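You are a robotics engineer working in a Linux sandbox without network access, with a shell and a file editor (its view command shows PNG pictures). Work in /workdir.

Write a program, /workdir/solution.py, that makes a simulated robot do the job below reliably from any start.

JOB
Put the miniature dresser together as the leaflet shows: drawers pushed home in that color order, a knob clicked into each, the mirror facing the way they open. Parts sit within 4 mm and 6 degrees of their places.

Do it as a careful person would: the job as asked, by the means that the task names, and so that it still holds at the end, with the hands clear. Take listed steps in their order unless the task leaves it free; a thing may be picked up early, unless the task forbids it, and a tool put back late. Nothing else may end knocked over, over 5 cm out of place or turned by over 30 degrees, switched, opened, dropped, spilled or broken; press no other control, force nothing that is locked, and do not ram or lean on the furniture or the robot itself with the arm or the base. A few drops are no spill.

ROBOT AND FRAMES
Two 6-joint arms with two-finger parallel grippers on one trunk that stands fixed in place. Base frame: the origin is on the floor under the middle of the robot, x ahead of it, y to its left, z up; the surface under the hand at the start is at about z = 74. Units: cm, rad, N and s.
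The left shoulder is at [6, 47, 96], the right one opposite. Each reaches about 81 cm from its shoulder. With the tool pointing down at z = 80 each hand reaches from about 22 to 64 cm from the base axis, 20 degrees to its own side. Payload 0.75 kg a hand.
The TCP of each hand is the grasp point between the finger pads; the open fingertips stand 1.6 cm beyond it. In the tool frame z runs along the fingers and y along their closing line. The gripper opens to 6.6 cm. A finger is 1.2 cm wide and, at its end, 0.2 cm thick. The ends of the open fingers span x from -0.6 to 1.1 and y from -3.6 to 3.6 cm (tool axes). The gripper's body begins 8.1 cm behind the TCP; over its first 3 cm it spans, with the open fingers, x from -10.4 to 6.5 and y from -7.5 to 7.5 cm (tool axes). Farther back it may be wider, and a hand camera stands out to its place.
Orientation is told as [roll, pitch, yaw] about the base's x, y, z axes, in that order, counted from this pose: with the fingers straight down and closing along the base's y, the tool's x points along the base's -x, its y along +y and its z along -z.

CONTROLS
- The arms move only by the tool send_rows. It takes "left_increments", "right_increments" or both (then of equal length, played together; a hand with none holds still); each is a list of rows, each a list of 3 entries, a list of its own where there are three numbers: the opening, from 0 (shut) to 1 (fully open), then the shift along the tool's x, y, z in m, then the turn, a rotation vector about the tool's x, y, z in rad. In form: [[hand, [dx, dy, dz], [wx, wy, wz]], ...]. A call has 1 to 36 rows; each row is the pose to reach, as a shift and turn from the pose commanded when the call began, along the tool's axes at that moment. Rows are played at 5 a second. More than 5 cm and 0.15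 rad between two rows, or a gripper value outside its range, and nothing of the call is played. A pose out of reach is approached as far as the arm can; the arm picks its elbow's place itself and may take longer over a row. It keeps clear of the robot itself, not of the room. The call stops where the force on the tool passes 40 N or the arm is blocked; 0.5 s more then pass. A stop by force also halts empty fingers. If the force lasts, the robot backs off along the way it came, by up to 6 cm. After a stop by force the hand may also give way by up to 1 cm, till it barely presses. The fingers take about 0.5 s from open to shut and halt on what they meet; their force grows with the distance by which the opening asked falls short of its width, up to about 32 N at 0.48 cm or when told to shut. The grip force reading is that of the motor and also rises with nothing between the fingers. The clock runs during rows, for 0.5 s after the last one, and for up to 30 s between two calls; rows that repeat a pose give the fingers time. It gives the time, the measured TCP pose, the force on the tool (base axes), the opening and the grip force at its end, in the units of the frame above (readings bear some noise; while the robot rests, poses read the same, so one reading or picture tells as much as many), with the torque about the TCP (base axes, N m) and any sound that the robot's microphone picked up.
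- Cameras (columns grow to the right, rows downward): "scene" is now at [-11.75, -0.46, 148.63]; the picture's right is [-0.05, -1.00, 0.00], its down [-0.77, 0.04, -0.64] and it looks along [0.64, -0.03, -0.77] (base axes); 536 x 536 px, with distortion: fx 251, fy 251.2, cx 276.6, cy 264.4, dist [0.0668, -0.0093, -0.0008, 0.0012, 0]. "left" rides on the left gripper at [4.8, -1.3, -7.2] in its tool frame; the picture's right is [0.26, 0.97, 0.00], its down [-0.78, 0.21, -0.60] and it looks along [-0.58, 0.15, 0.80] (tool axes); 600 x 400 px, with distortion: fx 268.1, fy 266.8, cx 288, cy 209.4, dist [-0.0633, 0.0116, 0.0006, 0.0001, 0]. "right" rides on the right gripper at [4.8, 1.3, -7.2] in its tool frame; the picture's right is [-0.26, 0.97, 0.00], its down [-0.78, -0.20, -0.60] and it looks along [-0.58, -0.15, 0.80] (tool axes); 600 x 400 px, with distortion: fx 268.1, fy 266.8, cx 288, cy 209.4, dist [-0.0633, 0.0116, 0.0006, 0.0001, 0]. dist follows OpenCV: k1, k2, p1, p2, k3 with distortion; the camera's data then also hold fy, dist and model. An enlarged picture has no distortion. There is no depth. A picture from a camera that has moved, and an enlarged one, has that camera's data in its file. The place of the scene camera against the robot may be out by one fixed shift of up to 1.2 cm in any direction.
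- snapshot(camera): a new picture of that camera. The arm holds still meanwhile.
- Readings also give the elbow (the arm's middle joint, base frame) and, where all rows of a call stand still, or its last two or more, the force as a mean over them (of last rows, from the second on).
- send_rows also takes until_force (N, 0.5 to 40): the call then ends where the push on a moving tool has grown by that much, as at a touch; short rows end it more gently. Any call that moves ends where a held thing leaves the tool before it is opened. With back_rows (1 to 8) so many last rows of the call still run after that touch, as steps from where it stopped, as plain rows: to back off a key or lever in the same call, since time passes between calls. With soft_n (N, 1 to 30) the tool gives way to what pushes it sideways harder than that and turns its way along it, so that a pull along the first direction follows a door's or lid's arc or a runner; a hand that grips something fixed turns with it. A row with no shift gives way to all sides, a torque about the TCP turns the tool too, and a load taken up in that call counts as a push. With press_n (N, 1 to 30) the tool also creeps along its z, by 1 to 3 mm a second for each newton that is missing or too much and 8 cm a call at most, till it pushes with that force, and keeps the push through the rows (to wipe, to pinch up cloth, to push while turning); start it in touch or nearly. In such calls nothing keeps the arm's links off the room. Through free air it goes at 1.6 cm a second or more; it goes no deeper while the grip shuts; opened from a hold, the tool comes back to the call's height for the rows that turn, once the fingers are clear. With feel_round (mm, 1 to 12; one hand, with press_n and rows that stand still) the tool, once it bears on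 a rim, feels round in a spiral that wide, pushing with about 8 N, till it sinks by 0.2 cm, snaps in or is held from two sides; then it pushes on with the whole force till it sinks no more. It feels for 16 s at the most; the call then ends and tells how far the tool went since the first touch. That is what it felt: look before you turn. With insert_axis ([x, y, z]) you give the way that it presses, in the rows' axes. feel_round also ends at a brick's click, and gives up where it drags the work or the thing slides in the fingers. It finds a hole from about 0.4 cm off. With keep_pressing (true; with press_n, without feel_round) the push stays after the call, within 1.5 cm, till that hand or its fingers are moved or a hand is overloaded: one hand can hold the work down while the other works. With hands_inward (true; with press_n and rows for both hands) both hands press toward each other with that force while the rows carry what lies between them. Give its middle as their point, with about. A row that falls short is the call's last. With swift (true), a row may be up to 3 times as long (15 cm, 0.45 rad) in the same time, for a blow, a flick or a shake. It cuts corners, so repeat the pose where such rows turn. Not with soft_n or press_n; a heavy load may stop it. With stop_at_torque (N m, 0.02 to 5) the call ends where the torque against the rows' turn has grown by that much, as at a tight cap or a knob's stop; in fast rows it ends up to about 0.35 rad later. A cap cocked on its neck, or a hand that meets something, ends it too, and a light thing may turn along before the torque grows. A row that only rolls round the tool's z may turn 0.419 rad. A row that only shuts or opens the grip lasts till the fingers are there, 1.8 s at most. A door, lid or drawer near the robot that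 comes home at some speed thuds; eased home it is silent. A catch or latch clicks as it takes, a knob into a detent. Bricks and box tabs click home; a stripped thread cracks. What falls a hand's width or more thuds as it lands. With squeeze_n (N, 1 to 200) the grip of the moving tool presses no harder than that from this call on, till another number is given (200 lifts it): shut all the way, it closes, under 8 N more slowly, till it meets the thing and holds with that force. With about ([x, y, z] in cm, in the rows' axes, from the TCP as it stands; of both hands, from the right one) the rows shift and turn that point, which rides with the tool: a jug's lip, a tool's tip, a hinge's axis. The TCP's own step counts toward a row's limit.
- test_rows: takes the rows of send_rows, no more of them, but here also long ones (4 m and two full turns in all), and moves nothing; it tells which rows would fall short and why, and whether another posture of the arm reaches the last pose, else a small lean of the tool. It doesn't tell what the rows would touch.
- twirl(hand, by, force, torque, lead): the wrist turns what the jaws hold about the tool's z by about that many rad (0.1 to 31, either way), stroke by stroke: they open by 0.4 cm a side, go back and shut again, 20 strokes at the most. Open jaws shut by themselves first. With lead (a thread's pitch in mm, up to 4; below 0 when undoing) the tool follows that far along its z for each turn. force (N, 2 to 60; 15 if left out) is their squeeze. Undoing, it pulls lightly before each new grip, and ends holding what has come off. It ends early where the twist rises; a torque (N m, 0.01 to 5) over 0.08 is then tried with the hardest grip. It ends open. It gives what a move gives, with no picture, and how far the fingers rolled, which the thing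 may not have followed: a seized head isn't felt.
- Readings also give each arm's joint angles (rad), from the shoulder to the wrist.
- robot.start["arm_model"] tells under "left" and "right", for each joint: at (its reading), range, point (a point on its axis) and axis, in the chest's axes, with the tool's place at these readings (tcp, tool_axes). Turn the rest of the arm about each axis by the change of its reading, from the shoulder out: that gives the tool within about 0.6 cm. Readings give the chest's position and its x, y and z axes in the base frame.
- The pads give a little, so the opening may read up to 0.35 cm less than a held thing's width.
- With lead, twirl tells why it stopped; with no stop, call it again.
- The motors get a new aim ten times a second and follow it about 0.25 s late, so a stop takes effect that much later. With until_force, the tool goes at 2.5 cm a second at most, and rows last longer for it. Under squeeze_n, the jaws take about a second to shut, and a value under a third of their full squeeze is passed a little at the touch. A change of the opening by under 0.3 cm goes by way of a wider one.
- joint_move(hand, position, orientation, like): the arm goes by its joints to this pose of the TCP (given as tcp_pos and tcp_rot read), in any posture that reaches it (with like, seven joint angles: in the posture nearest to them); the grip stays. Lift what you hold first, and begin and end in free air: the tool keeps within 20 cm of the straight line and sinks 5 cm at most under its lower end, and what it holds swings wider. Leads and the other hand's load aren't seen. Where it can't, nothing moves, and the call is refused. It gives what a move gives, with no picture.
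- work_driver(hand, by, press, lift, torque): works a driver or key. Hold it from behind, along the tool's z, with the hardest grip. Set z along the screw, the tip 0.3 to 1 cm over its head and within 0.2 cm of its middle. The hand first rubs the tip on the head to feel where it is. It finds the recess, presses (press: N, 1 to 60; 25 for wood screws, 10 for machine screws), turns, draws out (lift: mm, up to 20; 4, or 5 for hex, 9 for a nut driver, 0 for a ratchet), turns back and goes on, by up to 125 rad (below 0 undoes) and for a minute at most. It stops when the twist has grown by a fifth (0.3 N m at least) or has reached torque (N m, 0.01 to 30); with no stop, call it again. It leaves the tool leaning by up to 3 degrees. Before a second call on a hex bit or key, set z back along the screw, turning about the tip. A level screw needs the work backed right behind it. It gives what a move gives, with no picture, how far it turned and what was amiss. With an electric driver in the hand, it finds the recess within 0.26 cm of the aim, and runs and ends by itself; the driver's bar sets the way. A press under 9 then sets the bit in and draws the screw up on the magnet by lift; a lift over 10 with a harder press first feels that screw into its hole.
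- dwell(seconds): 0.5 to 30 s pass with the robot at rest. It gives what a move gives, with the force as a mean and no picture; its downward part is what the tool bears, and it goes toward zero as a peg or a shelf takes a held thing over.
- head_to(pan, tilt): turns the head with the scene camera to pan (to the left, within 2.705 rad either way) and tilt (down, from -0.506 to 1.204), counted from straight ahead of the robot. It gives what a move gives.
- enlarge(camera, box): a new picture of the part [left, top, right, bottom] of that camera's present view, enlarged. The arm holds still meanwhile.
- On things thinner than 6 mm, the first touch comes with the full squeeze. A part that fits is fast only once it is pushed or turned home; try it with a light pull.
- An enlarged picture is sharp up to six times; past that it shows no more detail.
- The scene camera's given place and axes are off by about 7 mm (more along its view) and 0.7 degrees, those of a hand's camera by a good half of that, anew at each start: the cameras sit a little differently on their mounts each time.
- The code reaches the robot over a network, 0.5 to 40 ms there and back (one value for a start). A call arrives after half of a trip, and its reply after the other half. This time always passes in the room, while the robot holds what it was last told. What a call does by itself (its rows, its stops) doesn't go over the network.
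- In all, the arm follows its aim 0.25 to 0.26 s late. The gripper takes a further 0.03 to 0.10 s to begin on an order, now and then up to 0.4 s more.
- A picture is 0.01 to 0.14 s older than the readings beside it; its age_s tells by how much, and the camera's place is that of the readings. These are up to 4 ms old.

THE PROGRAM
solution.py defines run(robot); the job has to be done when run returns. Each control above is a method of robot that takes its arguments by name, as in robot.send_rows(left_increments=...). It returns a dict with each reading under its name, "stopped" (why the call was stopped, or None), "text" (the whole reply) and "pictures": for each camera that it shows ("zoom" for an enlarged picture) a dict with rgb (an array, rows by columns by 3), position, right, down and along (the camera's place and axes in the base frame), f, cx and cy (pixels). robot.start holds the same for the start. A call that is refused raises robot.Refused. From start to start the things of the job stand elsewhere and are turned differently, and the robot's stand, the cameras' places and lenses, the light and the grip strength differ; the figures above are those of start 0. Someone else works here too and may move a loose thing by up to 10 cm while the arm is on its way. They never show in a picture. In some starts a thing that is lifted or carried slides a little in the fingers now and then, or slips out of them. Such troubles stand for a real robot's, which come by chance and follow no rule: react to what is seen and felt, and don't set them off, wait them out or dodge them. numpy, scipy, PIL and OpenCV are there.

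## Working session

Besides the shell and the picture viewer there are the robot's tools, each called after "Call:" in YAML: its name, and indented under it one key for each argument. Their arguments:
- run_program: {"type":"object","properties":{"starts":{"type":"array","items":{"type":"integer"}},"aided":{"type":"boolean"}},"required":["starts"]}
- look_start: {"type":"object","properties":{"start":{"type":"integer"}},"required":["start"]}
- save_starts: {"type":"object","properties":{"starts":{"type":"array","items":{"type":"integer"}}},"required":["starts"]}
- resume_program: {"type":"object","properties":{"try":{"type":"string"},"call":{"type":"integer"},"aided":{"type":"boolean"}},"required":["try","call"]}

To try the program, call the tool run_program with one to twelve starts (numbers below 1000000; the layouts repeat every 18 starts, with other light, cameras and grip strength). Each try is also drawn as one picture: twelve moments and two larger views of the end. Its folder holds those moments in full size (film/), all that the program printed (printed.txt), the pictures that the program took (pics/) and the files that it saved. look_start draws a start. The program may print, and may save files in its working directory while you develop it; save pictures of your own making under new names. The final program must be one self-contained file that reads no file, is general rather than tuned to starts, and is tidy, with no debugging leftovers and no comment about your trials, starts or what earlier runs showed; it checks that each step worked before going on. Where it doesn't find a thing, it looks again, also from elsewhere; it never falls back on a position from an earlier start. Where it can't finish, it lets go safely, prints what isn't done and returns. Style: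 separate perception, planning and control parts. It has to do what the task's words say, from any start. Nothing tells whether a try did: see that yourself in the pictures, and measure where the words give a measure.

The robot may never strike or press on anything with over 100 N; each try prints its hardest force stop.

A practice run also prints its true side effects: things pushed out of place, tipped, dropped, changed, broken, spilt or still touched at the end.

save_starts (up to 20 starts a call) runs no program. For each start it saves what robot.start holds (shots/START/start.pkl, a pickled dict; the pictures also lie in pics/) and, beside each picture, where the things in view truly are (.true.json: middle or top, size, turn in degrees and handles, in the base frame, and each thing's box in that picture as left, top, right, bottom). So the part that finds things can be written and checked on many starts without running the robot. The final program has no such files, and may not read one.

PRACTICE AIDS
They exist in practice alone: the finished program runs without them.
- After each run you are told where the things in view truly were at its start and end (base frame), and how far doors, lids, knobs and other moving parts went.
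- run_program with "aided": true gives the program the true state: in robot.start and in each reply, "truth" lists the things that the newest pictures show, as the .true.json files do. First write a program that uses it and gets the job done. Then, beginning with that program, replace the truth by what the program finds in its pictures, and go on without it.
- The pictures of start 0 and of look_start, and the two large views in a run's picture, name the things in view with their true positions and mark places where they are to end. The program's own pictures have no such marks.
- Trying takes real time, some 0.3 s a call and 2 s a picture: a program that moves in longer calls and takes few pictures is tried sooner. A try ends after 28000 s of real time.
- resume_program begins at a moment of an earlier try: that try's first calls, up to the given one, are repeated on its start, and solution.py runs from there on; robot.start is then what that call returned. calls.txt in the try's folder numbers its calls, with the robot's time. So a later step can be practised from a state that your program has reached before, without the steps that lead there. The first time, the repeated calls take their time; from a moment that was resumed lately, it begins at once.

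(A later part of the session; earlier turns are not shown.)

```bash
cd /workdir && pkill -f fuzz.py; cat src/e*.py | head -300
```

```text
# ======================================================================================
# Planning: free space, grips and moves
# ======================================================================================

BACK_OFF = 4.5
CHASSIS_FRONT, CHASSIS_TOP, CHASSIS_MARGIN = 17.0, 83.0, 1.1
CHASSIS = Frame(np.eye(4), None, Shape("chassis", [block((-20, CHASSIS_FRONT), (-70, 70), (40, CHASSIS_TOP), ROBOT)]))
# What the robot keeps off its forearm, and what it keeps off its chassis: balls (x, y, z, radius) in the tool frame.
HAND_CORNERS = np.array([(-10.6, y, z, 0) for y in (-2.6, 2.6) for z in (-16, -10)] + [(0, y, -11.2, 0) for y in (-7.7, 7.7)])
HAND_BULK = np.array([(x, y, z, 0.5) for x, z in ((-10, -9.8), (-10, -11.4), (-10, -13), (-7, -15)) for y in (-2, 2)]
                     + [(0, y, z, 0.5) for y in (-7.2, 7.2) for z in (-8.5, -10.7)]
                     + [(0, 0, z, radius) for z, radius in ((0, 1.8), (-4.5, 2.6), (-13.5, 3.9), (-17, 3.7), (-20, 3.0))] + [(4.7, 0, -9, 1.5)])
SIGHT_LINE = np.linspace((4.8, 0, -7.2), PINCH, 7)[1:5]


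def hand_balls(width):
    """The hand as balls (x, y, z, radius) in the tool frame; the fingers are points along their edges."""
    sections = np.vstack([(1.65, -0.35, 1.0, 0.0, 0.25), FINGER_SECTIONS[1:]])[::-1]
    balls = []
    for z in (1.65, 0.8, 0.0, -1.0, -2.0, -3.2, -4.6, -6.2):
        low, high, inner, outer = (np.interp(z, sections[:, 0], sections[:, k]) for k in range(1, 5))
        balls += [(x, side * (width / 2 + y), z, 0) for side in (-1, 1)
                  for x, y in ((low, inner), (high, inner), (low, outer), (high, outer), ((low + high) / 2, outer))]
    balls += [(0, y, -10, 2.3) for y in (-6, -4, 4, 6)] + [(x, y, -10, 2.3) for x in (-1.5, 1.5) for y in (-2, 0, 2)]
    balls += [(0, 0, z, 4.2) for z in (-13.5, -17, -20)]
    balls += [(x, y, z, 2.5) for x, z in ((-5.5, -12.5), (-8.6, -11.8), (-8.6, -14.2), (4.7, -9)) for y in (-1.2, 1.2)]
    return np.array(balls, float)


def arm_balls(model, postures, carried):
    """Centres (..., n, 3) and radii of the balls that ride on the tool, followed by those of the forearm."""
    elbow, wrist, tool, _ = model.links(postures)
    forearm = elbow[..., None, :] + np.linspace(0, 0.87, 8)[:, None] * (wrist - elbow)[..., None, :]
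    return np.concatenate([apply_each(tool, carried[:, :3]), forearm], -2), np.r_[carried[:, 3], np.full(8, 4.0)]


def skin(bodies, spacing=2.4):
    """Points all over the boxes of some bodies."""
    points = []
    for body in bodies:
        for low, high in body.shape.boxes:
            counts = np.ceil((high - low) / spacing).astype(int) + 1
            grid = np.stack(np.meshgrid(*(np.linspace(a, b, n) for a, b, n in zip(low, high, counts))), -1).reshape(-1, 3)
            points.append(apply(body.world, grid[((grid == low) | (grid == high)).any(1)]))
    points = np.vstack(points)
    return points[np.unique(np.rint(points / (0.3 * spacing)), axis=0, return_index=True)[1]]


def strain(model, postures):
    """A cost that is near 0 for easy postures, rises toward the robot's own limits and is infinite beyond them."""
    margin = np.minimum(postures - JOINT_LOW, JOINT_HIGH - postures)
    elbow, wrist, tool, _ = Kinematics.links(model, postures)
    corners, bulk = (apply_each(tool, balls[:, :3]) for balls in (HAND_CORNERS, HAND_BULK))
    corners, back = corners - wrist[..., None, :], unit(elbow - wrist)[..., None, :]
    apart = np.linalg.norm(corners - back * np.maximum((corners * back).sum(-1, keepdims=True), 0), axis=-1).min(-1) - 4
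    outside = np.maximum(bulk[..., ::2] - (CHASSIS_FRONT, CHASSIS_TOP) - CHASSIS_MARGIN, 0)
    apart = np.minimum(apart, 2 * (np.linalg.norm(outside, axis=-1) - HAND_BULK[:, 3]).min(-1))
    cost = 2 * np.exp(-np.maximum(margin, 0) / (0.1, 0.1, 0.2, 0.1, 0.15, 0.1)).sum(-1) + np.exp(-np.maximum(apart, 0))
    return np.where((margin > 0).all(-1) & (apart > 0), cost, np.inf)


class Space:
    """The room that one arm has among some bodies and the other arm, with a finger opening and perhaps a load."""

    def __init__(self, model, bodies, width, other=None, load=None):
        self.model, self.other = model, other
        self.obstacles = Obstacles([*bodies, CHASSIS])
        self.carried = hand_balls(width)
        if load is not None:
            self.carried = np.vstack([self.carried, np.insert(load, 3, 0, 1)])

    def clearance(self, postures):
        centres, radii = arm_balls(self.model, postures, self.carried)
        nearest = (self.obstacles.distance(centres) - radii).min(-1)
        if self.other is not None:
            for centre, radius in zip(*self.other):
                if np.linalg.norm(np.clip(centre, centres.min((0, 1)), centres.max((0, 1))) - centre) < 14:
                    nearest = np.minimum(nearest, (np.linalg.norm(centres - centre, axis=-1) - radii).min(-1) - radius - 1)
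        return nearest

    def dense(self, corners, step=3.0, turn_step=0.115):
        """Postures along straight joint moves through the corners, near enough together to be rows."""
        path = [corners[0]]
        for start, end in zip(corners, corners[1:]):
            shares = np.linspace(0, 1, 25)
            tools = self.model.tool(start + shares[:, None] * (end - start))
            cosines = (np.einsum("nij,nij->n", tools[1:, :3, :3], tools[:-1, :3, :3]) - 1) / 2
            lengths = np.maximum(np.linalg.norm(np.diff(tools[:, :3, 3], axis=0), axis=1) / step, np.arccos(np.clip(cosines, -1, 1)) / turn_step)
            lengths = np.r_[0, np.cumsum(np.maximum(lengths, np.abs(end - start).max() / 24 / 0.2) + 1e-6)]
            marks = np.linspace(0, lengths[-1], math.ceil(lengths[-1]) + 1)[1:]
            path += list(start + np.interp(marks, lengths, shares)[:, None] * (end - start))

    def free(self, path, ends, margin):
        """Whether a path keeps the margin, and stays above low clutter, except as it leaves and nears its ends."""
        if not np.isfinite(strain(self.model, path[1:])).all():
            return False
        tools = self.model.tool(path)
        away = [np.linalg.norm(tools[:, :3, 3] - tools[k, :3, 3], axis=1) for k in (0, -1)]
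        aside = np.min([np.linalg.norm(tools[:, :2, 3] - tools[k, :2, 3], axis=1) for k in (0, -1)], 0)
        lowest = (tools[:, 2, :3] @ self.carried[:, :3].T - self.carried[:, 3]).min(1) + tools[:, 2, 3]
        if ((lowest < TABLE + CLUTTER_HEIGHT) & (aside > 4)).any():
            return False
        needed = np.minimum(margin, np.minimum(*(end - 0.2 + 0.15 * distance for end, distance in zip(ends, away))))
        return all((self.clearance(path[k::3]) >= needed[k::3]).all() for k in range(min(3, len(path))))

    def raised(self, posture):
        """Postures above and behind this one."""
        tool = self.model.tool(posture)
        inward = unit((self.model.shoulder - tool[:3, 3]) * (1, 1, 0))
        steps = [Z * 5, Z * 10, Z * 16, -tool[:3, 2] * 6, -tool[:3, 2] * 12, Z * 10 + inward * 4, Z * 18 + inward * 8, Z * 26 + inward * 12]
        postures, reached = self.model.solve(np.array([shift(*step) @ tool for step in steps]))
        nearby = [q for q in postures[reached] if np.abs(q - posture).max() < 1.2]
        return nearby + [posture - (0, lean, 0, 0, 0, 0) for lean in (0.2, 0.45) if len(nearby) < 5]

    def route(self, start, goal):
        """A free path of postures from start to goal, or None."""
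        ends = self.clearance(np.array([start, goal]))
        options = [[q for q in (start, a, b, goal) if q is not None]
                   for a in [None, *self.raised(start)] for b in [None, *self.raised(goal)]]
        random = np.random.default_rng(0)
        for corners in [options[k] for k in random.integers(len(options), size=160)]:
            middle = (corners[1] + corners[-2]) / 2 + random.normal((0, -0.3, 0, 0, 0, 0), (0.3, 0.25, 0.3, 0.4, 0.4, 0.4))
            options.append(corners[:len(corners) // 2] + [middle] + corners[len(corners) // 2:])
        options.sort(key=lambda corners: np.linalg.norm(np.diff(corners, axis=0) * (1, 1, 1, 0.4, 0.5, 0.3), axis=1).sum() + 0.15 * len(corners))
        for margin in (2.5, 1.3):
            for corners in options:
                path = self.dense(corners)
                if self.free(path, ends, margin):
                    return path
        return None

    def straight(self, tools):
        """The postures for a row of tool poses, or None if the arm cannot run through them."""
        postures, reached = self.model.solve(np.array(tools))
        smooth = len(tools) < 2 or np.abs(np.diff(postures, axis=0)).max() < 0.6
        return postures if reached.all() and smooth and np.isfinite(strain(self.model, postures)).all() else None


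class Grip:
    """A way to hold a part: the tool's pose in the part's frame, the width held and the opening to come with."""

    def __init__(self, tool, width, opening, cost):
        self.tool, self.width, self.opening, self.cost = tool, width, opening, cost


def pinches(spots, closing, approach, tilts, width, opening, depth=0.7, view=0.4, cost=0.0):
    """Grips at these spots, leaning about the closing line. `view` is the cost of having the camera on the lower side."""
    grips = []
    for spot, tilt, side in itertools.product(spots, np.radians(tilts), (-1, 1)):
        along = turn(closing * tilt) @ approach
        tool = frame(along, np.cross(side * closing, along))
        tool[:3, 3] = spot - tool[:3, :3] @ (PINCH[0], 0, PINCH[2] - depth)
        lower = np.sign(round(tool[:3, 0] @ approach, 3))
        grips.append(Grip(tool, width, opening, cost + 0.8 * tilt ** 2 + 0.5 * (abs(view) + view * lower)))
    return grips


def edge_pinches(spots, closing, approach, tilts, width, opening):
    """Grips in which the fingertips reach as far as the spots, along the approach, and no farther."""
    return [grip for tilt in tilts for grip in pinches(np.array(spots) - approach * 0.5 * abs(math.sin(math.radians(tilt))),
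                                                       closing, approach, [tilt], width, opening, 0.0)]


def grips_of(shape):
    """All the ways in which a part of this shape may be held, but for its symmetry."""
    some, many = range(-45, 46, 15), range(-70, 71, 10)
    if shape is SHELF:
        return pinches([(0, 1.3 - DEPTH / 2, 0)], Z, Y, range(-40, 41, 10), 0.5, 2.2)
    if shape is KNOB:
        return (pinches([(0, 0, 1.25)], X, -Z, many, 1.7, 3.4, 0.45, -0.6)
                + pinches([(0, 0, 1.2)], X, -Z, [-150, -135, -120, -105, 105, 120, 135, 150], 1.7, 3.4, 0.25, -0.6))
    if shape is TOP:
        return edge_pinches([(0, BOSS_Y, PLATE + 0.4)], Y, -Z, range(-60, 61, 10), 2.3, 4.2)
    if shape is MIRROR:
        return pinches([(0, 0, 6.6)], Y, -Z, many, 0.75, 2.6) + pinches([(0, 0, 4.63)], X, -Z, many, 5.8, 6.6, 0.3, cost=2)
    if shape is CARCASS:
        walls = (-5.86, 5.86)
        return (pinches([(x, FRONT + 1.5, z) for x in walls for z in BAYS[1:3]], X, Y, some, 0.88, 3.0, view=0)
                + pinches([(x, 0, CROWN - 1.5) for x in walls], X, -Z, some, 0.88, 3.0, view=0)
                + pinches([(0, BACK + 0.25, CROWN - 1.5)], Y, -Z, some, 0.5, 2.6, view=0))
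    grips = edge_pinches([(0, 0.6, 0)], Z, Y, range(-30, 31, 10), 4.0, 5.8)
    for pitch in np.radians([10, 18]):
        grips += pinches([(0, 0.3 + 2.3 * pitch, 0)], turn(X * pitch) @ Z, turn(X * pitch) @ Y, range(-30, 31, 15), 4.1, 6.2, cost=3.5 + 15 * pitch)
    for tilt, y in ((40, 4.5), (45, 4.0), (50, 3.6), (55, 3.25), (60, 2.95)):
        grips += pinches([(x, y, 1.0) for x in (-5, 5)], X, Y, [-tilt], 0.4, 2.2, view=1.0, cost=0.5 * y - 2)
    grips += pinches([(x, 4.5, 1.0) for x in (-5, 5)], X, -Z, (-45, -15, 15), 0.4, 2.2, cost=2)
    return grips + [grip for side in (-1, 1) for grip in pinches([(4.6 * side, 0.6, 0)], Z, Y, [45 * side], 4.0, 5.8, 0.3, cost=4)]


def drawer_pokes():
    """Poses of the shut fingers just in front of a drawer."""
    pokes = []
    for x in (0, -2.4, 2.4):
        spot = [(x, -0.25, -0.7)]
        for poke in edge_pinches(spot, X, Y, (-30, -40, -50), 0, 0) + edge_pinches(spot, Z, Y, range(-30, 31, 10), 0, 0):
            poke.cost += abs(x)
            pokes.append(poke)
    return pokes


def twins_of(shape):
    """The turns that leave a shape as it is."""
    if shape is SHELF:
        return np.array([np.eye(4)] + [spin(axis, np.pi) for axis in (X, Y, Z)])
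    if shape is KNOB:
        return np.array([spin(Z, angle) for angle in np.arange(16) * np.pi / 8])
    return np.eye(4)[None]


class Place:
    """A pose for a part. It gets there by a straight stroke of this length, from the direction `out`."""

    def __init__(self, world, stroke, cost=0.0, out=Z):
        self.world, self.cost, self.out, self.lift = world, cost, out, shift(*(stroke * out))


class Seat:
    """Where a part is to sit in another. Heights count from there, along the way by which the part comes out."""

    # Per shape: the direction out; the heights of the first touch, of being surely inside, and of letting go; how much a twist matters.
    KINDS = {SHELF: (-Y, BACK - FRONT, 8.2, 0, 5.5), TOP: (Z, 0.77, 0.38, 0, 5.5), KNOB: (Z, PEG, 0.4, 0, 0.0), MIRROR: (Z, TAB, 0.6, 0, 1.5),
             **dict.fromkeys(DRAWERS, (-Y, BACK - FRONT + OVERHANG, 8.2, 5.6, 5.5))}
    AIMS = ((0, 0), (0, 0), (0, 0.12), (0, -0.12), (0.12, 0), (-0.12, 0))

    def __init__(self, base, local, shape, twin=np.eye(4)):
        self.frame, self.shape, self.base = Frame(local @ twin, base), shape, base
        while self.base.parent is not None:
            self.base = self.base.parent
        out, self.depth, self.inside, self.release, self.lever = self.KINDS[shape]
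        out = np.rint(out @ twin[:3, :3])
        self.tip, self.allowance = frame(out, X, out * (shape.hull @ out).min()), np.zeros(3)

    @property
    def out(self):
        return (self.frame.world @ self.tip)[:3, 2]

    def place(self, cost=0.0):
        return Place(self.pose(self.release), self.depth + 2.0 - self.release, cost, self.out)

    def pose(self, height, x=0.0, y=0.0, yaw=0.0, tilt=0.0):
        """The part's pose with its tip this high over the seat; x runs along the part's width.

        A drawer enters the middle of its bay and then sinks onto the shelf.
        """
        y += np.interp(height, (4.5, 7.5), (0, DRAWER_PLAY / 2)) * (self.shape in DRAWERS)
        return self.frame.world @ self.tip @ shift(x, y, height) @ spin(Z, yaw) @ spin(Y, tilt) @ inverse(self.tip)

    def offset(self, part):
        """Shift and turn of a part's tip from its seated pose."""
        return difference(inverse(self.pose(0) @ self.tip) @ part.world @ self.tip, np.eye(4))

    def way_in(self, attempt):
        """The offsets at which the part is measured and at which it is aimed, and those that then lead it inside.

        A shelf leads with one corner, and a wiggle makes each corner find its groove. The other parts go round
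        in small circles; those with round pegs first try it straight.
        """
        depth, (x, y) = self.depth, self.AIMS[attempt]
        turns = np.linspace(0, 3, 25)
        circle = np.exp(2j * np.pi * turns)
        if self.shape is SHELF:
            tilt, wiggle = math.radians(2.5), math.radians(1.5)
            steps = [(h, -0.17) for h in np.linspace(0.45, 0, 16)] + [(h, 0.17) for h in np.linspace(-0.05, -0.6, 18)]
            way = [(depth + h, x + side, y, wiggle if k % 4 < 2 else -wiggle, tilt) for k, (h, side) in enumerate(steps)]
            far, near = ((depth + h, x - 0.17, y, 0, tilt) for h in (1.15, 0.55))
            return far, near, way + [(depth - h,) for h in (0.7, 1.0, 1.4)]
        if self.shape in DRAWERS:
            way = [(8.6 - 0.3 * done, x + spot.real, y + 0.7 * spot.imag) for done, spot in zip(turns, np.minimum(0.1 + 0.1 * turns, 0.28) * circle)]
            return (depth + 0.45, x, y), (depth - 0.5, x, y), [(8.9, x, y), *way, (7.65,), (7.6,)]
        way = [(depth - 0.15 - 0.08 * done, x + spot.real, y + spot.imag) for done, spot in zip(turns, np.minimum(0.1 * turns, 0.2) * circle)]
        way = way if attempt or self.shape is MIRROR else way[:1]
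        return (depth + 0.75, x, y), (depth + 0.15, x, y), [(depth, x, y), *way, *((h, x, y) for h in np.linspace(depth - 0.4, self.inside - 0.35, 3))]


class Move:
    """One pick and place. The grip refers to the part's pose `start`, and to the place's pose turned by `twin`."""

    def __init__(self, arm, grip, start, place, twin, last):
        self.arm, self.grip, self.start, self.place, self.twin, self.last = arm, grip, start, place, twin, last
        self.end = place.world @ twin


class MovePlanner:
    """Chooses arm and grip for bringing a part to one of some places, by way of other places if need be."""

    REGRIP = 4.0

    def __init__(self, scene, arms, part, grips=None):
        self.part, self.arms, self.twins = part, arms, twins_of(part.shape)
        self.family = scene.family(part) or [part]
        self.others = [body for body in scene.solids() if body not in self.family]
        own = Obstacles(self.family)
        self.grips = []
        for grip in grips or grips_of(part.shape):
            balls = hand_balls(grip.opening)
            if part is arms[0].held or (own.distance(apply(part.world @ grip.tool, balls[:, :3])) - balls[:, 3]).min() > 0.05:
                self.grips.append(grip)
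```

```bash
cd /workdir && cat src/e*.py | tail -n +301
```

```text
        self.tools = np.array([grip.tool for grip in self.grips])

    def postures(self, place):
        """Postures at the grip, backed off and lifted: (arm, grip, twin, 3, 6)."""
        tools = (place.world @ self.twins)[None] @ self.tools[:, None]
        stages = np.stack([tools, tools @ shift(z=-BACK_OFF), place.lift @ tools], -3)
        return np.array([arm.model.solve(stages)[0] for arm in self.arms])

    def reach_costs(self, place):
        postures = self.postures(place)
        costs = np.array([strain(arm.model, q).max(-1) for arm, q in zip(self.arms, postures)])
        costs[np.ptp(postures, axis=-2).max(-1) > 1.0] = np.inf
        if self.part.shape is CARCASS:
            tools, middle = place.world @ self.tools, apply(place.world, (0, 0.8, 12))
            lever = np.abs((np.cross(middle - tools[:, :3, 3], Z) * tools[:, :3, 1]).sum(1))
            costs += np.where(lever < 7, 0.02 * lever ** 2, np.inf)[:, None]
        return costs

    def room_costs(self, place, costs):
        """The reach costs, raised for grips that are tight or blocked, or in which the hand's camera is blind."""
        postures, tools = self.postures(place), (place.world @ self.twins)[None] @ self.tools[:, None]
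        costs += 3 * (Obstacles(self.others).distance(apply_each(tools, SIGHT_LINE)).min(-1) < 0.5)
        for a, arm in enumerate(self.arms):
            for opening in {grip.opening for grip in self.grips}:
                chosen = np.isfinite(costs[a]) & np.array([grip.opening == opening for grip in self.grips])[:, None]
                if chosen.any():
                    room = Space(arm.model, self.others, opening).clearance(postures[a][chosen].reshape(-1, 6)).reshape(-1, 3).min(1)
                    costs[a][chosen] += np.where(room > 0.08, 1.5 * np.exp(-np.maximum(room, 0) / 0.5), np.inf)
        return costs

    def taking_costs(self):
        """What it costs to take the part where it is: (arm, grip)."""
        start = Place(self.part.world, 3.0)
        return self.room_costs(start, self.reach_costs(start)).min(-1)

    def effort(self, place=None):
        """The cost of the best grip that takes the part where it is and, if a place is given, suits that too."""
        costs = self.taking_costs() + [grip.cost for grip in self.grips]
        return (costs if place is None else costs + self.room_costs(place, self.reach_costs(place)).min(-1)).min()

    def touches(self, place):
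        """The arms and grips with which the part can be reached at a place, best first."""
        costs = self.room_costs(place, self.reach_costs(place))[..., 0] + [grip.cost for grip in self.grips]
        costs += 0.3 * np.linalg.norm(self.postures(place)[:, :, 0, 0] - [[arm.q] for arm in self.arms], axis=-1)
        order = np.argsort(costs, axis=None)[:np.isfinite(costs).sum()]
        return [(self.arms[a], self.grips[g]) for a, g in zip(*np.unravel_index(order, costs.shape))]

    def onward(self, places, last):
        """The moves of a part that is held already, best first."""
        costs = np.array([self.room_costs(place, self.reach_costs(place))[0, 0] + place.cost for place in places]).ravel()
        for k in np.argsort(costs)[:np.isfinite(costs).sum()]:
            place, twin = divmod(k, len(self.twins))
            yield Move(self.arms[0], self.grips[0], self.part.world, places[place], self.twins[twin], last)

    def moves(self, goals, stops, lift, setbacks):
        """The first moves of the best plans, best first. After setbacks other grips get their chance."""
        places = [Place(self.part.world, lift), *goals, *stops]
        full = np.array([self.reach_costs(place) for place in places])
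        extra = np.array([place.cost for place in places])
        grip_costs = np.tile([grip.cost for grip in self.grips], len(self.arms))
        grip_costs += setbacks * np.random.default_rng(setbacks).random(len(grip_costs))
        is_goal, checked = np.array([place in goals for place in places]), set()
        while True:
            table = full.min(-1).reshape(len(places), -1)
            remaining, rounds = np.where(is_goal, extra, np.inf), []
            for _ in range(3 if stops else 1):
                arrival = table + remaining[:, None]
                arrival[0] = np.inf
                totals = table + arrival.min(0) + grip_costs
                rounds.append((totals.argmin(1), arrival.argmin(0)))
                remaining = np.where(is_goal, extra, totals.min(1) + self.REGRIP + extra)
            if not np.isfinite(remaining[0]):
                return
            chain = [0]
            for best_grip, best_place in reversed(rounds):
                if not is_goal[chain[-1]]:
                    chain.append(best_place[best_grip[chain[-1]]])
            if set(chain) <= checked:
                a, g = divmod(rounds[-1][0][0], len(self.grips))
                first, second = (self.twins[full[k, a, g].argmin()] for k in chain[:2])
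                yield Move(self.arms[a], self.grips[g], self.part.world @ first, places[chain[1]], second, bool(is_goal[chain[1]]))
                full[chain[1], a, g] = np.inf
            for k in set(chain) - checked:
                full[k] = self.room_costs(places[k], full[k])
                checked.add(k)


def swing(space, hull, grip, start, end):
    """Tool poses that carry the carcass low over the bench between two resting poses, never face down; or None."""
    random = np.random.default_rng(0)
    whole = turn_vector(end[:3, :3] @ start[:3, :3].T)
    turns = [whole] + [whole - 2 * np.pi * unit(whole)] * (norm(whole) > 2.2)
    first, final = (apply(matrix, CARCASS.centre)[:2] for matrix in (start, end))
    plans = [(0.3 * height + 0.1 * norm(aside) + abs(share - 0.5), vector, height, (first + final) / 2 + aside, share)
             for vector in turns for height in (2.0, 4.0, 7.0, 11.0)
             for aside, share in [(np.zeros(2), 0.5), *zip(random.normal(0, 6, (40, 2)), random.choice([0, 0.15, 0.35, 0.5, 0.65, 0.85, 1], 40))]]
    for _, vector, height, via, share in sorted(plans, key=lambda plan: plan[0]):
        keys = np.array([(*first, 0, 0), (*first, 0, height), (*via, share, height), (*final, 1, height), (*final, 1, 2.0)])
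        poses = []
        for a, b in zip(keys, keys[1:]):
            count = math.ceil(max(norm(b[:2] - a[:2]) / 1.6, abs(b[3] - a[3]) / 1.0, abs(b[2] - a[2]) * norm(vector) / 0.08))
            for x, y, done, lifted in np.linspace(a, b, count + 1)[1:]:
                rotation = turn(vector * done) @ start[:3, :3]
                middle = rotation @ CARCASS.centre
                poses.append(pose(rotation, (x - middle[0], y - middle[1], TABLE + lifted - (hull @ rotation[2]).min())))
        poses = np.array(poses)
        postures = space.straight(poses @ grip.tool)
        if postures is not None and (poses[:, 2, 1] < max(0.06, start[2, 1] + 0.01)).all():
            needed = np.minimum(1.2, space.clearance(postures[:1])[0] - 0.3 + 0.2 * np.arange(len(poses)))
            if all((space.clearance(postures[k::4]) > needed[k::4]).all() for k in range(min(4, len(poses)))):
                return poses
    return None


def viewpoints(space, mount, target, distances=(16, 21, 27)):
    """Free postures from which the hand's camera sees a point in the upper half of its picture, easiest first."""
    tools = []
    aim = turn(X * -0.25)
    for distance, rise, bearing, roll in itertools.product(distances, (45, 62, 80), range(0, 360, 30), range(0, 360, 45)):
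        rise, bearing, roll = np.radians([rise, bearing, roll])
        sight = -np.array([math.cos(rise) * math.cos(bearing), math.cos(rise) * math.sin(bearing), math.sin(rise)])
        tools.append(frame(sight, np.cross(sight, Z), target - distance * sight) @ spin(Z, roll) @ pose(aim) @ inverse(mount))
    postures = space.model.solve(np.array(tools))[0]
    costs = strain(space.model, postures) + 0.1 * np.abs(postures[:, [3, 5]]).sum(1)
    order = np.argsort(costs)[:min(240, np.isfinite(costs).sum())]
    return postures[order][space.clearance(postures[order]) > 3.0] if len(order) else postures[:0]


class Site:
    """The strip of bench, up to the sill, where the dresser is built.

    The carcass first lies there with its feet toward the robot. Then it stands facing the robot, far
    enough from the chassis for a hand to reach the lowest drawer.
    """

    WIDTH, LYING_LENGTH, STAND_X = 14.0, 24.0, 45.5
    DRESSER = Shape("dresser", [block((-7.5, 7.5), (-6, 6.5), (0, CROWN + PLATE), UNKNOWN)])

    def __init__(self, x, y):
        self.x, self.y = x, y

    def lying(self):
        return resting(CARCASS, CARCASS.stances[1][0], -np.pi / 2, (self.x + CARCASS.centre[2], self.y))

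    def standing(self, x=STAND_X, yaw=0.0):
        return resting(CARCASS, Z, yaw - np.pi / 2, (x, self.y))

    def dresser(self):
        return Frame(self.standing(), None, self.DRESSER)

    def distance(self, points, length=60.0):
        outside = np.abs(points[..., :2] - (self.x + length / 2, self.y)) - (length / 2, self.WIDTH / 2)
        return np.linalg.norm(np.maximum(outside, 0), axis=-1)

    def covers(self, part, length=60.0):
        return self.distance(skin([part], 1.0), length).min() < 1.8

    def blockers(self, scene, arms):
        """The loose parts that lie on the site, or that could not be taken once the dresser stands there."""
        def hemmed_in(part):
            planner = MovePlanner(scene, arms, part)
            planner.others = [body for body in planner.others if not body.under(scene.carcass)]
            without = planner.effort()
            planner.others.append(self.dresser())
            return planner.effort() > without + 2

        return [part for part in scene.loose() if part in scene.drawers + scene.knobs and (self.covers(part) or hemmed_in(part))]

    @classmethod
    def choose(cls, scene, arms):
        """The site that the arms reach best and that takes the least clearing."""
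        fixtures = skin([body for body in (scene.rack, scene.holder, scene.top) if body in scene.known])
        shelves = MovePlanner(scene, arms[1:], Frame(np.eye(4), None, SHELF))
        grip_costs = [grip.cost for grip in shelves.grips]
        removal = {part: min(20, MovePlanner(scene, arms, part).effort())
                   for part in scene.loose() if part in scene.drawers + scene.knobs}
        best = (np.inf, None)
        for x, y in itertools.product(np.arange(19.0, 33), np.arange(-14.0, 18)):
            site = cls(x, y)
            near_end = np.c_[np.full(5, x), y + np.linspace(-7, 7, 5)]
            if site.distance(fixtures).min() < 1.8 or x + cls.LYING_LENGTH > scene.sill.world[0, 3] - 3 or scene.room_at(near_end).min() < 0.4:
                continue
            farthest = Place(shift(y=2) @ site.lying() @ SHELF_SEATS[-1], 11)
            cost = 0.15 * abs(y) + min(90, 5 * (shelves.reach_costs(farthest)[0].min(-1) + grip_costs).min())
            cost += sum(2 + removal[part] * site.covers(part, cls.LYING_LENGTH) for part in removal if site.covers(part))
            best = min(best, (cost, site), key=lambda entry: entry[0])
        return best[1]


def free_places(scene, part, seed=0, site=None, count=70):
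    """Some places where a part can rest, on the bare bench or on the rack, and off the site if one is given; a knob on its side."""
    shape = part.shape
    others = Obstacles([body for body in scene.known if not body.under(part) and body not in (scene.bench, scene.rack)])
    spots = np.vstack([part.middle[:2], scene.CELLS[::2, ::2][scene.room_at(scene.CELLS[::2, ::2]) > 2.5]])
    spots = np.insert(spots, 2, 0, 1)
    if shape is not KNOB:
        spots = np.vstack([spots, apply(shift(z=-TABLE) @ scene.rack.world, [(x, y, RACK_HEIGHT) for x in (-1, 1, 3) for y in (-1.5, 0, 1.5)])])
    ups = [shape.stances[2 * (shape is KNOB)][0]]
    if shape in DRAWERS and part.world[2, 2] > 0.9:
        ups.append(shape.stances[1][0])
    turned = [resting(shape, up, yaw, (0, 0)) for up in ups for yaw in np.arange(12) * np.pi / 6]
    worlds = np.array([shift(*spot) @ world for spot in spots for world in turned])
    points = apply_each(worlds, apply(inverse(part.world), skin([part], 3.0)))
    off_rack = Obstacles([scene.rack]).distance(points)
    on_rack = (points[..., 2].min(1) > TABLE + 1) & (off_rack < 0.3).any(1)
    allowed = on_rack | ((scene.room_at(points).min(1) > 0.8) & (off_rack.min(1) > 1.0))
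    if site is not None:
        allowed &= (site.distance(points).min(1) > 2.5) & (Obstacles([site.dresser()]).distance(points).min(1) > 7) & ~on_rack
    worlds, rooms = worlds[allowed], others.distance(points[allowed]).min(1)
    costs = np.where(rooms > 1.0, 4 * np.exp(-rooms / 2.5) + 0.03 * np.linalg.norm(worlds[:, :3, 3] - part.middle, axis=1), np.inf)
    order = np.argsort(costs + 6 * np.random.default_rng(seed).random(len(costs)))[:min(count, np.isfinite(costs).sum())]
    return [Place(worlds[k], 3.0, costs[k] + 5 * (shape is KNOB)) for k in order]


def holder_seats(scene):
    """The empty holes of the holder."""
    taken = [knob.world[:2, 3] for knob in scene.knobs if knob in scene.loose()]
    return [Place(world, 3.0) for world in holder_places(scene.holder)
            if scene.holder in scene.known and all(norm(spot - world[:2, 3]) > 2 for spot in taken)]
```

```bash
cd /workdir && cat src/g*.py
```

```text
# ======================================================================================
# Control: taking, carrying and fitting parts
# ======================================================================================

class Worker:
    """The skills that the job is made of. Each one checks its result and raises a Setback if that is wrong."""

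    PARK = (26.0, 41.0, 110.0)

    def __init__(self, robot):
        self.scene = Scene()
        self.arms = [Arm(robot, side) for side in ("left", "right")]
        self.eyes = Eyes(robot, self.scene, self.arms)
        self.setbacks = 0

    def other(self, arm):
        return self.arms[arm is self.arms[0]]

    def space(self, arm, width=None, part=None, tool=None, ignore=()):
        """The room for an arm that holds what it holds now, or else this part with the tool at this pose."""
        part = part or arm.held
        carried = self.scene.family(part) if part else []
        load = apply(inverse(arm.tool if tool is None else tool), skin(carried)) if carried else None
        bodies = [body for body in self.scene.solids() if body not in carried and body not in ignore]
        return Space(arm.model, bodies, max(arm.width, arm.opening) if width is None else width, self.other(arm).balls(), load)

    def travel(self, arm, posture):
        path = self.space(arm).route(arm.q, posture)
        if path is None:
            raise Setback(f"no free way for the {arm.side} arm")
        arm.refuge = None
        arm.follow(path[1:])

    def go(self, arm, tool):
        posture, reached = arm.model.solve(tool)
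        if not reached:
            raise Setback(f"a pose is out of the {arm.side} arm's reach")
        self.travel(arm, posture)

    def park(self, arm):
        posture = arm.motors.solve(pose(TOOL_DOWN, np.multiply(self.PARK, (1, -arm.motors.sign, 1))))[0]
        if np.abs(posture - arm.q).max() > 0.08:
            self.travel(arm, posture)

    def survey(self):
        for arm in self.arms:
            self.park(arm)
        self.eyes.survey()

    def get_ready(self):
        self.eyes.face_bench()
        for arm in self.arms:
            arm.synchronise()
        self.survey()

    def calibrate(self, arm):
        """Look at the things on this arm's side from some postures, each time the least certain one."""
        self.eyes.find_fingers(arm)
        middles = np.array([body.middle for body in self.scene.anchors() if body.shape.radius > 3])
        target = middles[np.argsort(middles[:, 1] * arm.model.sign)[:5]].mean(0)
        seen, tried = self.eyes.look(arm) is not None, [arm.q]
        for _ in range(7):
            postures = viewpoints(self.space(arm), arm.mount, target, (24, 30))[:120]
            worth = [math.sqrt(np.trace(arm.model.covariance(q)[3:, 3:])) * min(1, np.abs(q - tried).max(1).min())
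                     / (4 + norm(q - arm.q)) for q in postures]
            self.travel(arm, postures[np.argmax(worth)])
            tried.append(arm.q)
            seen += self.eyes.look(arm) is not None
            if seen >= 4:
                return self.park(arm)
        raise Setback(f"the {arm.side} hand's camera does not make out the parts")

    def seek(self, parts):
        """Make sure that the place of one of these parts is known; if need be, look from over each end of the bench."""
        def found():
            return [part for part in parts if part in self.scene.known]

        if not found():
            self.survey()
        far = self.scene.sill.world[0, 3] - 4
        for arm, x, y in itertools.product(self.arms, (far, far - 22), (4, 20, 36)):
            if found():
                break
            self.park(self.other(arm))
            target = np.array([x, -arm.model.sign * y, TABLE])
            for posture in viewpoints(self.space(arm), arm.mount, target, (22, 28))[:1]:
                self.travel(arm, posture)
                self.eyes.search_by_hand(arm, parts)
        if not found():
            raise Setback(f"the {parts[0].name} is not to be found")
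        return found()

    def recover(self):
        """After a setback: come clear of the work, keep hold of a light part, and look at everything anew."""
        for arm in self.arms:
            with suppress(Setback):
                if arm.held:
                    self.check_hold(arm)
            if arm.held is self.scene.carcass:
                arm.straight(shift(z=TABLE - apply(arm.held.world, CARCASS.hull)[:, 2].min()) @ arm.tool, 0.8, free=False)
                self.let_go(arm)
            elif arm.grip and not arm.held:
                self.open_up(arm)
            elif arm.refuge is not None:
                arm.straight(arm.refuge, 0.8, free=False)
            arm.refuge = None
            arm.synchronise()
        self.survey()

    def leave_off(self):
        """Put back what the hands hold, and bring them clear."""
        for arm in self.arms:
            if part := arm.held:
                self.put(self.plan(part, [Place(arm.origin, 3.0)] if part.shape in (SHELF, MIRROR) else self.stops(part)))
            self.park(arm)

    # ---- taking and setting down

    def stops(self, part, site=None):
        """Where a part can be put down for a while."""
        return free_places(self.scene, part, self.setbacks, site) + (holder_seats(self.scene) if part.shape is KNOB else [])

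    def plan(self, part, goals, stops=(), lift=3.0):
        """The best move for which the arm has room on the way."""
        holding = [arm for arm in self.arms if arm.held is part]
        if holding:
            planner = MovePlanner(self.scene, holding, part, [Grip(inverse(part.local), holding[0].width, holding[0].grip.opening, 0)])
            moves = itertools.chain(planner.onward(goals, True), planner.onward(stops, False))
        else:
            moves = MovePlanner(self.scene, self.arms, part).moves(goals, stops, lift, self.setbacks)
        for move in itertools.islice(moves, 40):
            arm, tool = move.arm, move.start @ move.grip.tool
            space = self.space(arm, move.grip.width, part, tool, [self.scene.bench] * (part is self.scene.carcass))
            if part is self.scene.carcass:
                way = swing(space, part.shape.hull, move.grip, move.start, move.end)
            else:
                ends = arm.model.solve(np.array([shift(z=lift) @ tool, move.place.lift @ move.end @ move.grip.tool]))[0]
                way = space.route(*ends)
            if way is not None:
                return move
        raise NoPlan(f"no way to move the {part.name}")

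    def sight(self, arm, part, shifts=0.5, yaw=4, close=None):
        """Measure a resting part's place with the hand's camera."""
        if self.eyes.look(arm, [sliding(part, shifts, yaw)], close) is None:
            raise Setback(f"the {part.name} is not where it was thought to be")

    def in_hand(self, arm, scale=1.0):
        """The freedom of a part between the pads."""
        return Freedom(arm.held, np.array([0.25, 0.05, 0.25]) * scale, np.array([1.5, 4, 1.5]) * scale, arm.tool, apply(arm.tool, PINCH))

    def pinch(self, arm, part, grip, base):
        """Close the fingers on a part, which is or rides on a base that rests on the bench."""
        arm.opening = grip.opening
        self.go(arm, part.world @ grip.tool @ shift(z=-BACK_OFF))
        self.sight(arm, base)
        if gap(arm.tool, part.world @ grip.tool @ shift(z=-BACK_OFF))[0] > 0.4:
            arm.straight(part.world @ grip.tool @ shift(z=0.7 - BACK_OFF))
            self.sight(arm, base, 0.2, 2)
        arm.refuge = arm.tool
        arm.straight(part.world @ grip.tool, 1.2)
        arm.set_fingers(0)
        arm.grip, arm.pinched = grip, arm.width
        if not max(grip.width - 0.4, grip.width / 3) < arm.width < 1.1 * grip.width + 0.3:
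            raise Setback(f"the fingers missed the {part.name}")

    def take(self, part, move):
        arm, grip = move.arm, move.grip
        part.put(move.start)
        self.park(self.other(arm))
        self.pinch(arm, part, grip, part)
        error = difference(inverse(arm.tool) @ part.world @ grip.tool, np.eye(4)) * (1, 0, 1, 0, 1, 0)
        arm.held, arm.origin, arm.refuge = part, part.world, shift(z=3) @ arm.tool
        part.parent, part.local = arm.hand, moved(np.eye(4), error) @ inverse(grip.tool)

    def check_hold(self, arm):
        if arm.width < max(arm.pinched - 1.0, 0.4 * arm.pinched):
            part, arm.held, arm.servos.load = arm.held, None, 0.0
            self.scene.forget(part)
            raise Setback(f"the {part.name} slipped out of the fingers")

    def carry(self, arm, move, lift=3.0):
        """Lift the held part and bring it over its place."""
        arm.straight(shift(z=lift) @ arm.tool, 1.2)
        self.check_hold(arm)
        self.go(arm, move.place.lift @ move.end @ inverse(arm.held.local))
        arm.refuge = arm.tool
        self.check_hold(arm)

    def open_up(self, arm):
        arm.set_fingers(arm.grip.opening)
        arm.grip, arm.refuge = None, arm.tool @ shift(z=-BACK_OFF)
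        arm.straight(arm.refuge, 1.5)

    def let_go(self, arm, parent=None):
        part, arm.held, arm.servos.load = arm.held, None, 0.0
        part.attach(parent)
        self.open_up(arm)
        return part

    def lower(self, arm, world, press=0.15):
        """Bring the held part straight to a pose, and the aim a little farther down."""
        arm.straight(shift(z=-press) @ world @ inverse(arm.held.local), 0.8, free=False)

    def set_down(self, arm, move):
        self.eyes.look(arm, [self.in_hand(arm)])
        self.lower(arm, move.end)
        part = self.let_go(arm)
        part.put(move.end)
        self.sight(arm, part)

    def swing_carcass(self, arm, move):
        carcass = arm.held
        arm.servos.load = 0.35 + 0.04 * (len(self.scene.family(carcass)) - 1)
        arm.model.loosen(2)
        space = self.space(arm, ignore=[self.scene.bench])
        poses = swing(space, carcass.shape.hull, move.grip, carcass.world, move.end)
        if poses is None:
            raise Setback("no room to turn the carcass")
        arm.through(poses @ inverse(carcass.local))
        self.check_hold(arm)
        for scale in (1.5, 0.4):
            self.eyes.look(arm, [self.in_hand(arm, scale)], close=apply(carcass.world, carcass.shape.hull))
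            arm.straight(shift(z=1.0) @ move.end @ inverse(carcass.local), 0.8, free=False)
        self.lower(arm, move.end, 0.3)
        self.let_go(arm).put(move.end)
        self.sight(arm, carcass, 0.7, 4, apply(carcass.world, carcass.shape.hull))

    def fetch(self, part, goals, stops=(), lift=3.0):
        """Take the part in a grip that suits one of the goals, after changes of grip at the stops if need be."""
        for _ in range(4):
            self.seek([part])
            move = self.plan(part, goals, stops, lift)
            if move.arm.held is not part:
                self.take(part, move)
            if move.last:
                return move
            self.put(move)
            self.survey()
        raise Setback(f"too many changes of grip on the {part.name}")

    def put(self, move):
        arm, holder = move.arm, self.scene.holder
        if arm.held is self.scene.carcass:
            return self.swing_carcass(arm, move)
        self.carry(arm, move)
        if arm.held.shape is KNOB and move.end[2, 2] > 0.9:
            self.enter(arm, Seat(holder, inverse(holder.world) @ move.end, KNOB))
            self.let_go(arm)
        else:
            self.set_down(arm, move)

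    # ---- fitting parts together

    def sight_seat(self, arm, seat, scale=1.0):
        """Measure the held part against its seat."""
        part = arm.held
        around = np.vstack([apply(world, part.shape.hull) for world in (part.world, seat.pose(0))])
        wide = np.vstack([around, apply(seat.base.world, seat.base.shape.hull)]) if part.shape.radius < 6 else around
        freedoms = [self.in_hand(arm, scale), sliding(seat.base, 0.3 * scale, 2 * scale, 0.04, 0.6)]
        if seat.frame.parent is not seat.base:
            freedoms.append(Freedom(seat.frame.parent, (0.08, 0.08, 0.04), 0.3, seat.base.world))
        if self.eyes.look(arm, freedoms, wide, around if part.shape is KNOB else None) is None:
            raise Setback(f"the {part.name} and its seat are not where they were thought to be")
        return seat.offset(part)

    def guide(self, arm, seat, way):
        """Lead the held part through poses, or offsets from its seat, in touch with other things."""
        poses = np.array([seat.pose(*step) if isinstance(step, tuple) else step for step in way])
        return arm.through(shift(*seat.allowance) @ poses @ inverse(arm.held.local), free=False)

    def align(self, arm, seat, offsets):
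        """Bring the held part near to a pose before its seat, and measure it there."""
        part = arm.held
        for k in range(3):
            self.sight_seat(arm, seat, 0.3 if k else 1.0)
            aim = seat.pose(*offsets)
            if gap(aim @ seat.tip, part.world @ seat.tip)[0] < 0.45:
                return
            self.guide(arm, seat, line(part.world, aim, 0.5, 0.03))

    def steer(self, arm, seat, offsets):
        """Run the held part up to a pose before its seat. If the readings show a miss, back off and allow for it."""
        part, aim = arm.held, seat.pose(*offsets)
        for k in range(4):
            if k:
                self.guide(arm, seat, [seat.pose(offsets[0] + height, *offsets[1:]) for height in (0.3, 0.7)])
            self.guide(arm, seat, line(part.world, aim, 0.25, 0.02))
            miss = ((part.world - aim) @ seat.tip)[:3, 3]
            miss -= seat.out * (seat.out @ miss)
            if norm(miss) < 0.08 or k == 3:
                return
            seat.allowance -= 0.8 * miss * min(1, 0.25 / norm(miss))

    def room_for_hand(self, arm, seat, heights):
        """How far the open hand would be from other things with the held part at these heights over its seat."""
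        postures = arm.model.solve(np.array([seat.pose(height) for height in heights]) @ inverse(arm.held.local))[0]
        return Space(arm.model, self.scene.family(seat.base), arm.grip.opening).clearance(postures)

    def enter(self, arm, seat):
        """Get the held part's tip into the mouth of its seat."""
        part = arm.held
        for attempt in range(len(seat.AIMS)):
            far, near, way = seat.way_in(attempt)
            self.align(arm, seat, far)
            if self.room_for_hand(arm, seat, [seat.release + 0.4 * (seat.release > 0)])[0] < -0.3:
                raise Setback(f"the {part.name} has shifted in the fingers")
            self.steer(arm, seat, near)
            self.guide(arm, seat, way)
            seat.allowance *= 0
            with suppress(Setback):
                if self.sight_seat(arm, seat, 0.5)[2] < seat.inside:
                    return
            self.guide(arm, seat, line(part.world, seat.pose(far[0] + 0.7), 0.5))
        raise Setback(f"the {part.name} does not go in")

    def press_home(self, arm, seat, height=0.0, press=0.5):
        """Slide the held part down to a height over its seat, and put the aim a little lower."""
        now = seat.offset(arm.held)[2]
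        self.guide(arm, seat, [(h,) for h in np.r_[np.arange(now - 0.5, height + 0.5, -0.7), np.arange(min(now, height + 0.5), height - press, -0.2), height - press]])
        if press:
            self.guide(arm, seat, [(height,)])

    def bring(self, part, base, local, stops=()):
        """Take a part and bring it before its seat on the base."""
        move = self.fetch(part, [Seat(base, local, part.shape).place()], stops)
        self.carry(move.arm, move)
        return move.arm, Seat(base, local, part.shape, move.twin)

    def put_aside(self, part, site):
        """Bring a drawer or a knob off the site."""
        self.put(self.fetch(part, self.stops(part, site), self.stops(part)))

    def fit(self, part, base, local, stops=()):
        """Take a part, put it into its seat on the base and let go."""
        arm, seat = self.bring(part, base, local, stops)
        self.enter(arm, seat)
        self.press_home(arm, seat)
        if self.sight_seat(arm, seat, 0.5)[2] > 0.25:
            raise Setback(f"the {part.name} does not go home")
        self.let_go(arm, base).local = seat.frame.local

    def start_drawer(self, drawer, local, stops):
        """Put a drawer into its bay as far as the fingers allow, and let go."""
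        arm, seat = self.bring(drawer, self.scene.carcass, local, stops)
        self.enter(arm, seat)
        heights = np.arange(seat.release + 0.6, 2.9, -0.1)
        room = self.room_for_hand(arm, seat, heights)
        self.press_home(arm, seat, heights[max(0, np.minimum.accumulate(room > 0.2).sum() - 1)], 0.0)
        height = self.sight_seat(arm, seat, 0.5)[2]
        if height > seat.release + 0.5:
            raise Setback(f"the {drawer.name} drawer sticks")
        droop = np.interp(height, (3.6, 4.0, 5.6), (0, 0.13, 0.19))
        self.let_go(arm, seat.base).local = local @ shift(z=-2) @ spin(X, droop) @ shift(0, -height, 2)

    def sight_drawer(self, arm, drawer, seat, spread):
        """How far a drawer stands out of its bay."""
        carcass = seat.base
        loose = Freedom(drawer, (0.1, spread, 0.12), (0.3 + 3 * spread, 0.3, 0.5 + spread), carcass.world)
        if self.eyes.look(arm, [loose, sliding(carcass, 0.3, 2)], apply(carcass.world, CARCASS.hull)) is None:
            raise Setback(f"the {drawer.name} drawer is not where it was thought to be")
        return seat.offset(drawer)[2]

    def push_drawer(self, drawer, local):
        """Push a drawer home with the shut fingers. They wiggle at the end, so that its front does not catch."""
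        seat = Seat(self.scene.carcass, local, drawer.shape)
        height = seat.offset(drawer)[2]
        pokes = MovePlanner(self.scene, self.arms, drawer, drawer_pokes()).touches(Place(seat.pose(0), height + 2.5, 0, seat.out))
        for arm, poke in pokes[self.setbacks:][:1]:
            self.park(self.other(arm))
            arm.opening = 0.0
            self.go(arm, seat.pose(height + 2.5) @ poke.tool)
            height, arm.refuge = self.sight_drawer(arm, drawer, seat, 0.5), arm.tool
            for wiggle in (0.1, 0.25, 0.35):
                way = [seat.pose(h, 0, -0.12 * max(h - 2.5, 0)) for h in np.arange(height + 1.0, 1.3, -0.5)]
                way += [seat.pose(h, wiggle * (1, 1, -1, -1)[k % 4]) for k, h in enumerate(np.arange(1.3, -0.45, -0.1))] + [seat.pose(-0.45)]
                arm.straight(way[0] @ poke.tool)
                arm.through(np.array(way) @ poke.tool, free=False)
                arm.straight(seat.pose(3.0) @ poke.tool, 1.0, free=False)
                drawer.local = local @ shift(y=-0.3)
                height = self.sight_drawer(arm, drawer, seat, 0.4)
                if height < 0.25:
                    drawer.local = local
                    return
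        raise Setback(f"the {drawer.name} drawer does not go home")

    def steady(self, arm):
        """Hold the dresser by its top and press it onto the bench."""
        top, room = self.scene.top, self.space(arm, 4.2)
        for _, grip in MovePlanner(self.scene, [arm], top).touches(Place(top.world, 3.0)):
            if Space(arm.model, [], 4.2, room.other).clearance(arm.model.solve((top.world @ grip.tool)[None])[0])[0] > 2:
                self.pinch(arm, top, grip, self.scene.carcass)
                return arm.straight(shift(z=-0.5) @ arm.tool, 0.3, free=False)
        raise Setback("no room to hold the dresser")

    def click_in(self, knob, drawer, stops):
        """Press a knob into a drawer till it snaps, while the other hand holds the dresser."""
        arm, seat = self.bring(knob, drawer, KNOB_SEAT, stops)
        helper, snaps = self.other(arm), arm.snaps
        self.steady(helper)
        self.enter(arm, seat)
        for height in np.arange(-0.3, -2.0, -0.3):
            if arm.snaps > snaps or self.guide(arm, seat, [(height + 0.15,), (height,)]):
                break
        arm.follow([arm.q], free=False)
        if arm.snaps == snaps:
            raise Setback(f"the knob does not click into the {drawer.name} drawer")
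        self.let_go(arm, drawer).local = seat.frame.local
        self.open_up(helper)
        return arm
```

```bash
cd /workdir && cat src/h*.py
```

```text
# ======================================================================================
# The job
# ======================================================================================

class Job:
    """The steps of the leaflet. The scene tells which of them are done, so each can be begun again after a setback."""

    MOST_SETBACKS = 6

    def __init__(self, robot):
        self.robot, self.worker = robot, Worker(robot)
        self.scene, self.site, self.pushed = self.worker.scene, None, set()

    def steps(self):
        """For each step: its name, whether it is done, and what does it."""
        scene, carcass = self.scene, self.scene.carcass
        shelved, topped = [shelf.under(carcass) for shelf in scene.shelves], scene.top.under(carcass)
        steps = [("get ready", self.site is not None, self.get_ready),
                 ("lay the carcass down", all(shelved) or self.carcass_at(Site.lying, 2.5), self.lay_down)]
        steps += [(f"fit shelf {k + 1}", done, partial(self.fit_shelf, k)) for k, done in enumerate(shelved)]
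        steps += [("stand the carcass up", topped or self.carcass_at(Site.standing, 3.0), self.stand_up), ("fit the top", topped, self.fit_top)]
        for drawer, local in zip(scene.drawers, DRAWER_SEATS):
            steps.append((f"fit the {drawer.name} drawer", drawer in self.pushed, partial(self.fit_drawer, drawer, local)))
        for drawer in reversed(scene.drawers):
            steps.append((f"fit the {drawer.name} drawer's knob", any(knob.under(drawer) for knob in scene.knobs), partial(self.fit_knob, drawer)))
        return steps + [("fit the mirror", scene.mirror.under(carcass), self.fit_mirror)]

    def carcass_at(self, place, reach):
        if self.site is None or self.scene.carcass not in self.scene.loose():
            return False
        distance, angle = gap(self.scene.carcass.world, place(self.site))
        return distance < reach and angle < 0.3

    def get_ready(self):
        worker = self.worker
        worker.get_ready()
        if self.scene.rack not in self.scene.known:
            raise Setback("the rack of parts is not to be found")
        for arm in worker.arms:
            worker.calibrate(arm)
        worker.seek([self.scene.carcass])
        self.site = Site.choose(self.scene, worker.arms)
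        if self.site is None:
            raise Setback("there is no room on the bench")

    def clear_site(self):
        """Move what is in the way and can be moved now."""
        worker, scene, stuck = self.worker, self.scene, []
        for _ in range(12):
            held = [arm.held for arm in worker.arms if arm.held in scene.drawers + scene.knobs]
            blockers = held or [part for part in self.site.blockers(scene, worker.arms) if part not in stuck]
            if not blockers:
                return
            try:
                worker.put_aside(blockers[0], self.site)
                worker.survey()
                stuck = []
            except NoPlan:
                stuck.append(blockers[0])

    def move_carcass(self, goals):
        self.clear_site()
        site = self.site
        stops = [Place(site.standing(site.x + along, yaw), 2.0) for along in (9, 14, 19) for yaw in np.radians(range(-150, 181, 30))]
        self.worker.put(self.worker.fetch(self.scene.carcass, goals, stops, 2.0))

    def lay_down(self):
        self.move_carcass([Place(self.site.lying(), 2.0)])

    def stand_up(self):
        site = self.site
        self.move_carcass([Place(site.standing(site.STAND_X + x, yaw), 2.0, abs(x) + 6 * abs(yaw)) for x in (0, -1, 1) for yaw in (0, -0.17, 0.17)])

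    def fit_shelf(self, index):
        self.worker.fit(self.scene.shelves[index], self.scene.carcass, SHELF_SEATS[index])

    def fit_top(self):
        scene = self.scene
        self.worker.fit(scene.top, scene.carcass, TOP_SEAT, self.worker.stops(scene.top))

    def fit_drawer(self, drawer, local):
        worker = self.worker
        if not drawer.under(self.scene.carcass):
            worker.start_drawer(drawer, local, worker.stops(drawer))
        worker.push_drawer(drawer, local)
        self.pushed.add(drawer)

    def fit_knob(self, drawer):
        worker, scene = self.worker, self.scene
        knobs = [arm.held for arm in worker.arms if arm.held] or worker.seek([knob for knob in scene.knobs if not knob.under(scene.carcass)])
        place = Seat(drawer, KNOB_SEAT, KNOB).place()
        planners = [MovePlanner(scene, worker.arms, knob) for knob in knobs]
        knob = min(planners, key=lambda planner: min(planner.effort(place), planner.effort() + 20)).part
        arm = worker.click_in(knob, drawer, worker.stops(knob))
        if worker.sight_drawer(arm, drawer, Seat(scene.carcass, DRAWER_SEATS[scene.drawers.index(drawer)], drawer.shape), 0.2) > 0.25:
            self.pushed.remove(drawer)

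    def fit_mirror(self):
        self.worker.fit(self.scene.mirror, self.scene.carcass, MIRROR_SEAT)

    def attempt(self, name, step):
        """Do one step, or else count a setback."""
        worker = self.worker
        try:
            if worker.setbacks and self.site is not None:
                worker.recover()
            if self.next_step()[0] == name:
                step()
                worker.survey()
                worker.setbacks = 0
        except (Setback, self.robot.Refused) as setback:
            worker.setbacks += 1
            print(f"{name}: {setback}")

    def next_step(self):
        return next(((name, step) for name, done, step in self.steps() if not done), (None, None))

    def run(self):
        for _ in range(90):
            name, step = self.next_step()
            if name is None or self.worker.setbacks > self.MOST_SETBACKS:
                break
            self.attempt(name, step)
        left = [name for name, done, _ in self.steps() if not done]
        if left:
            with suppress(Setback, self.robot.Refused):
                self.worker.recover()
            with suppress(Setback, self.robot.Refused):
                self.worker.leave_off()
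        print("Not done: " + "; ".join(left) if left else "The dresser is together.")


def run(robot):
    Job(robot).run()
```

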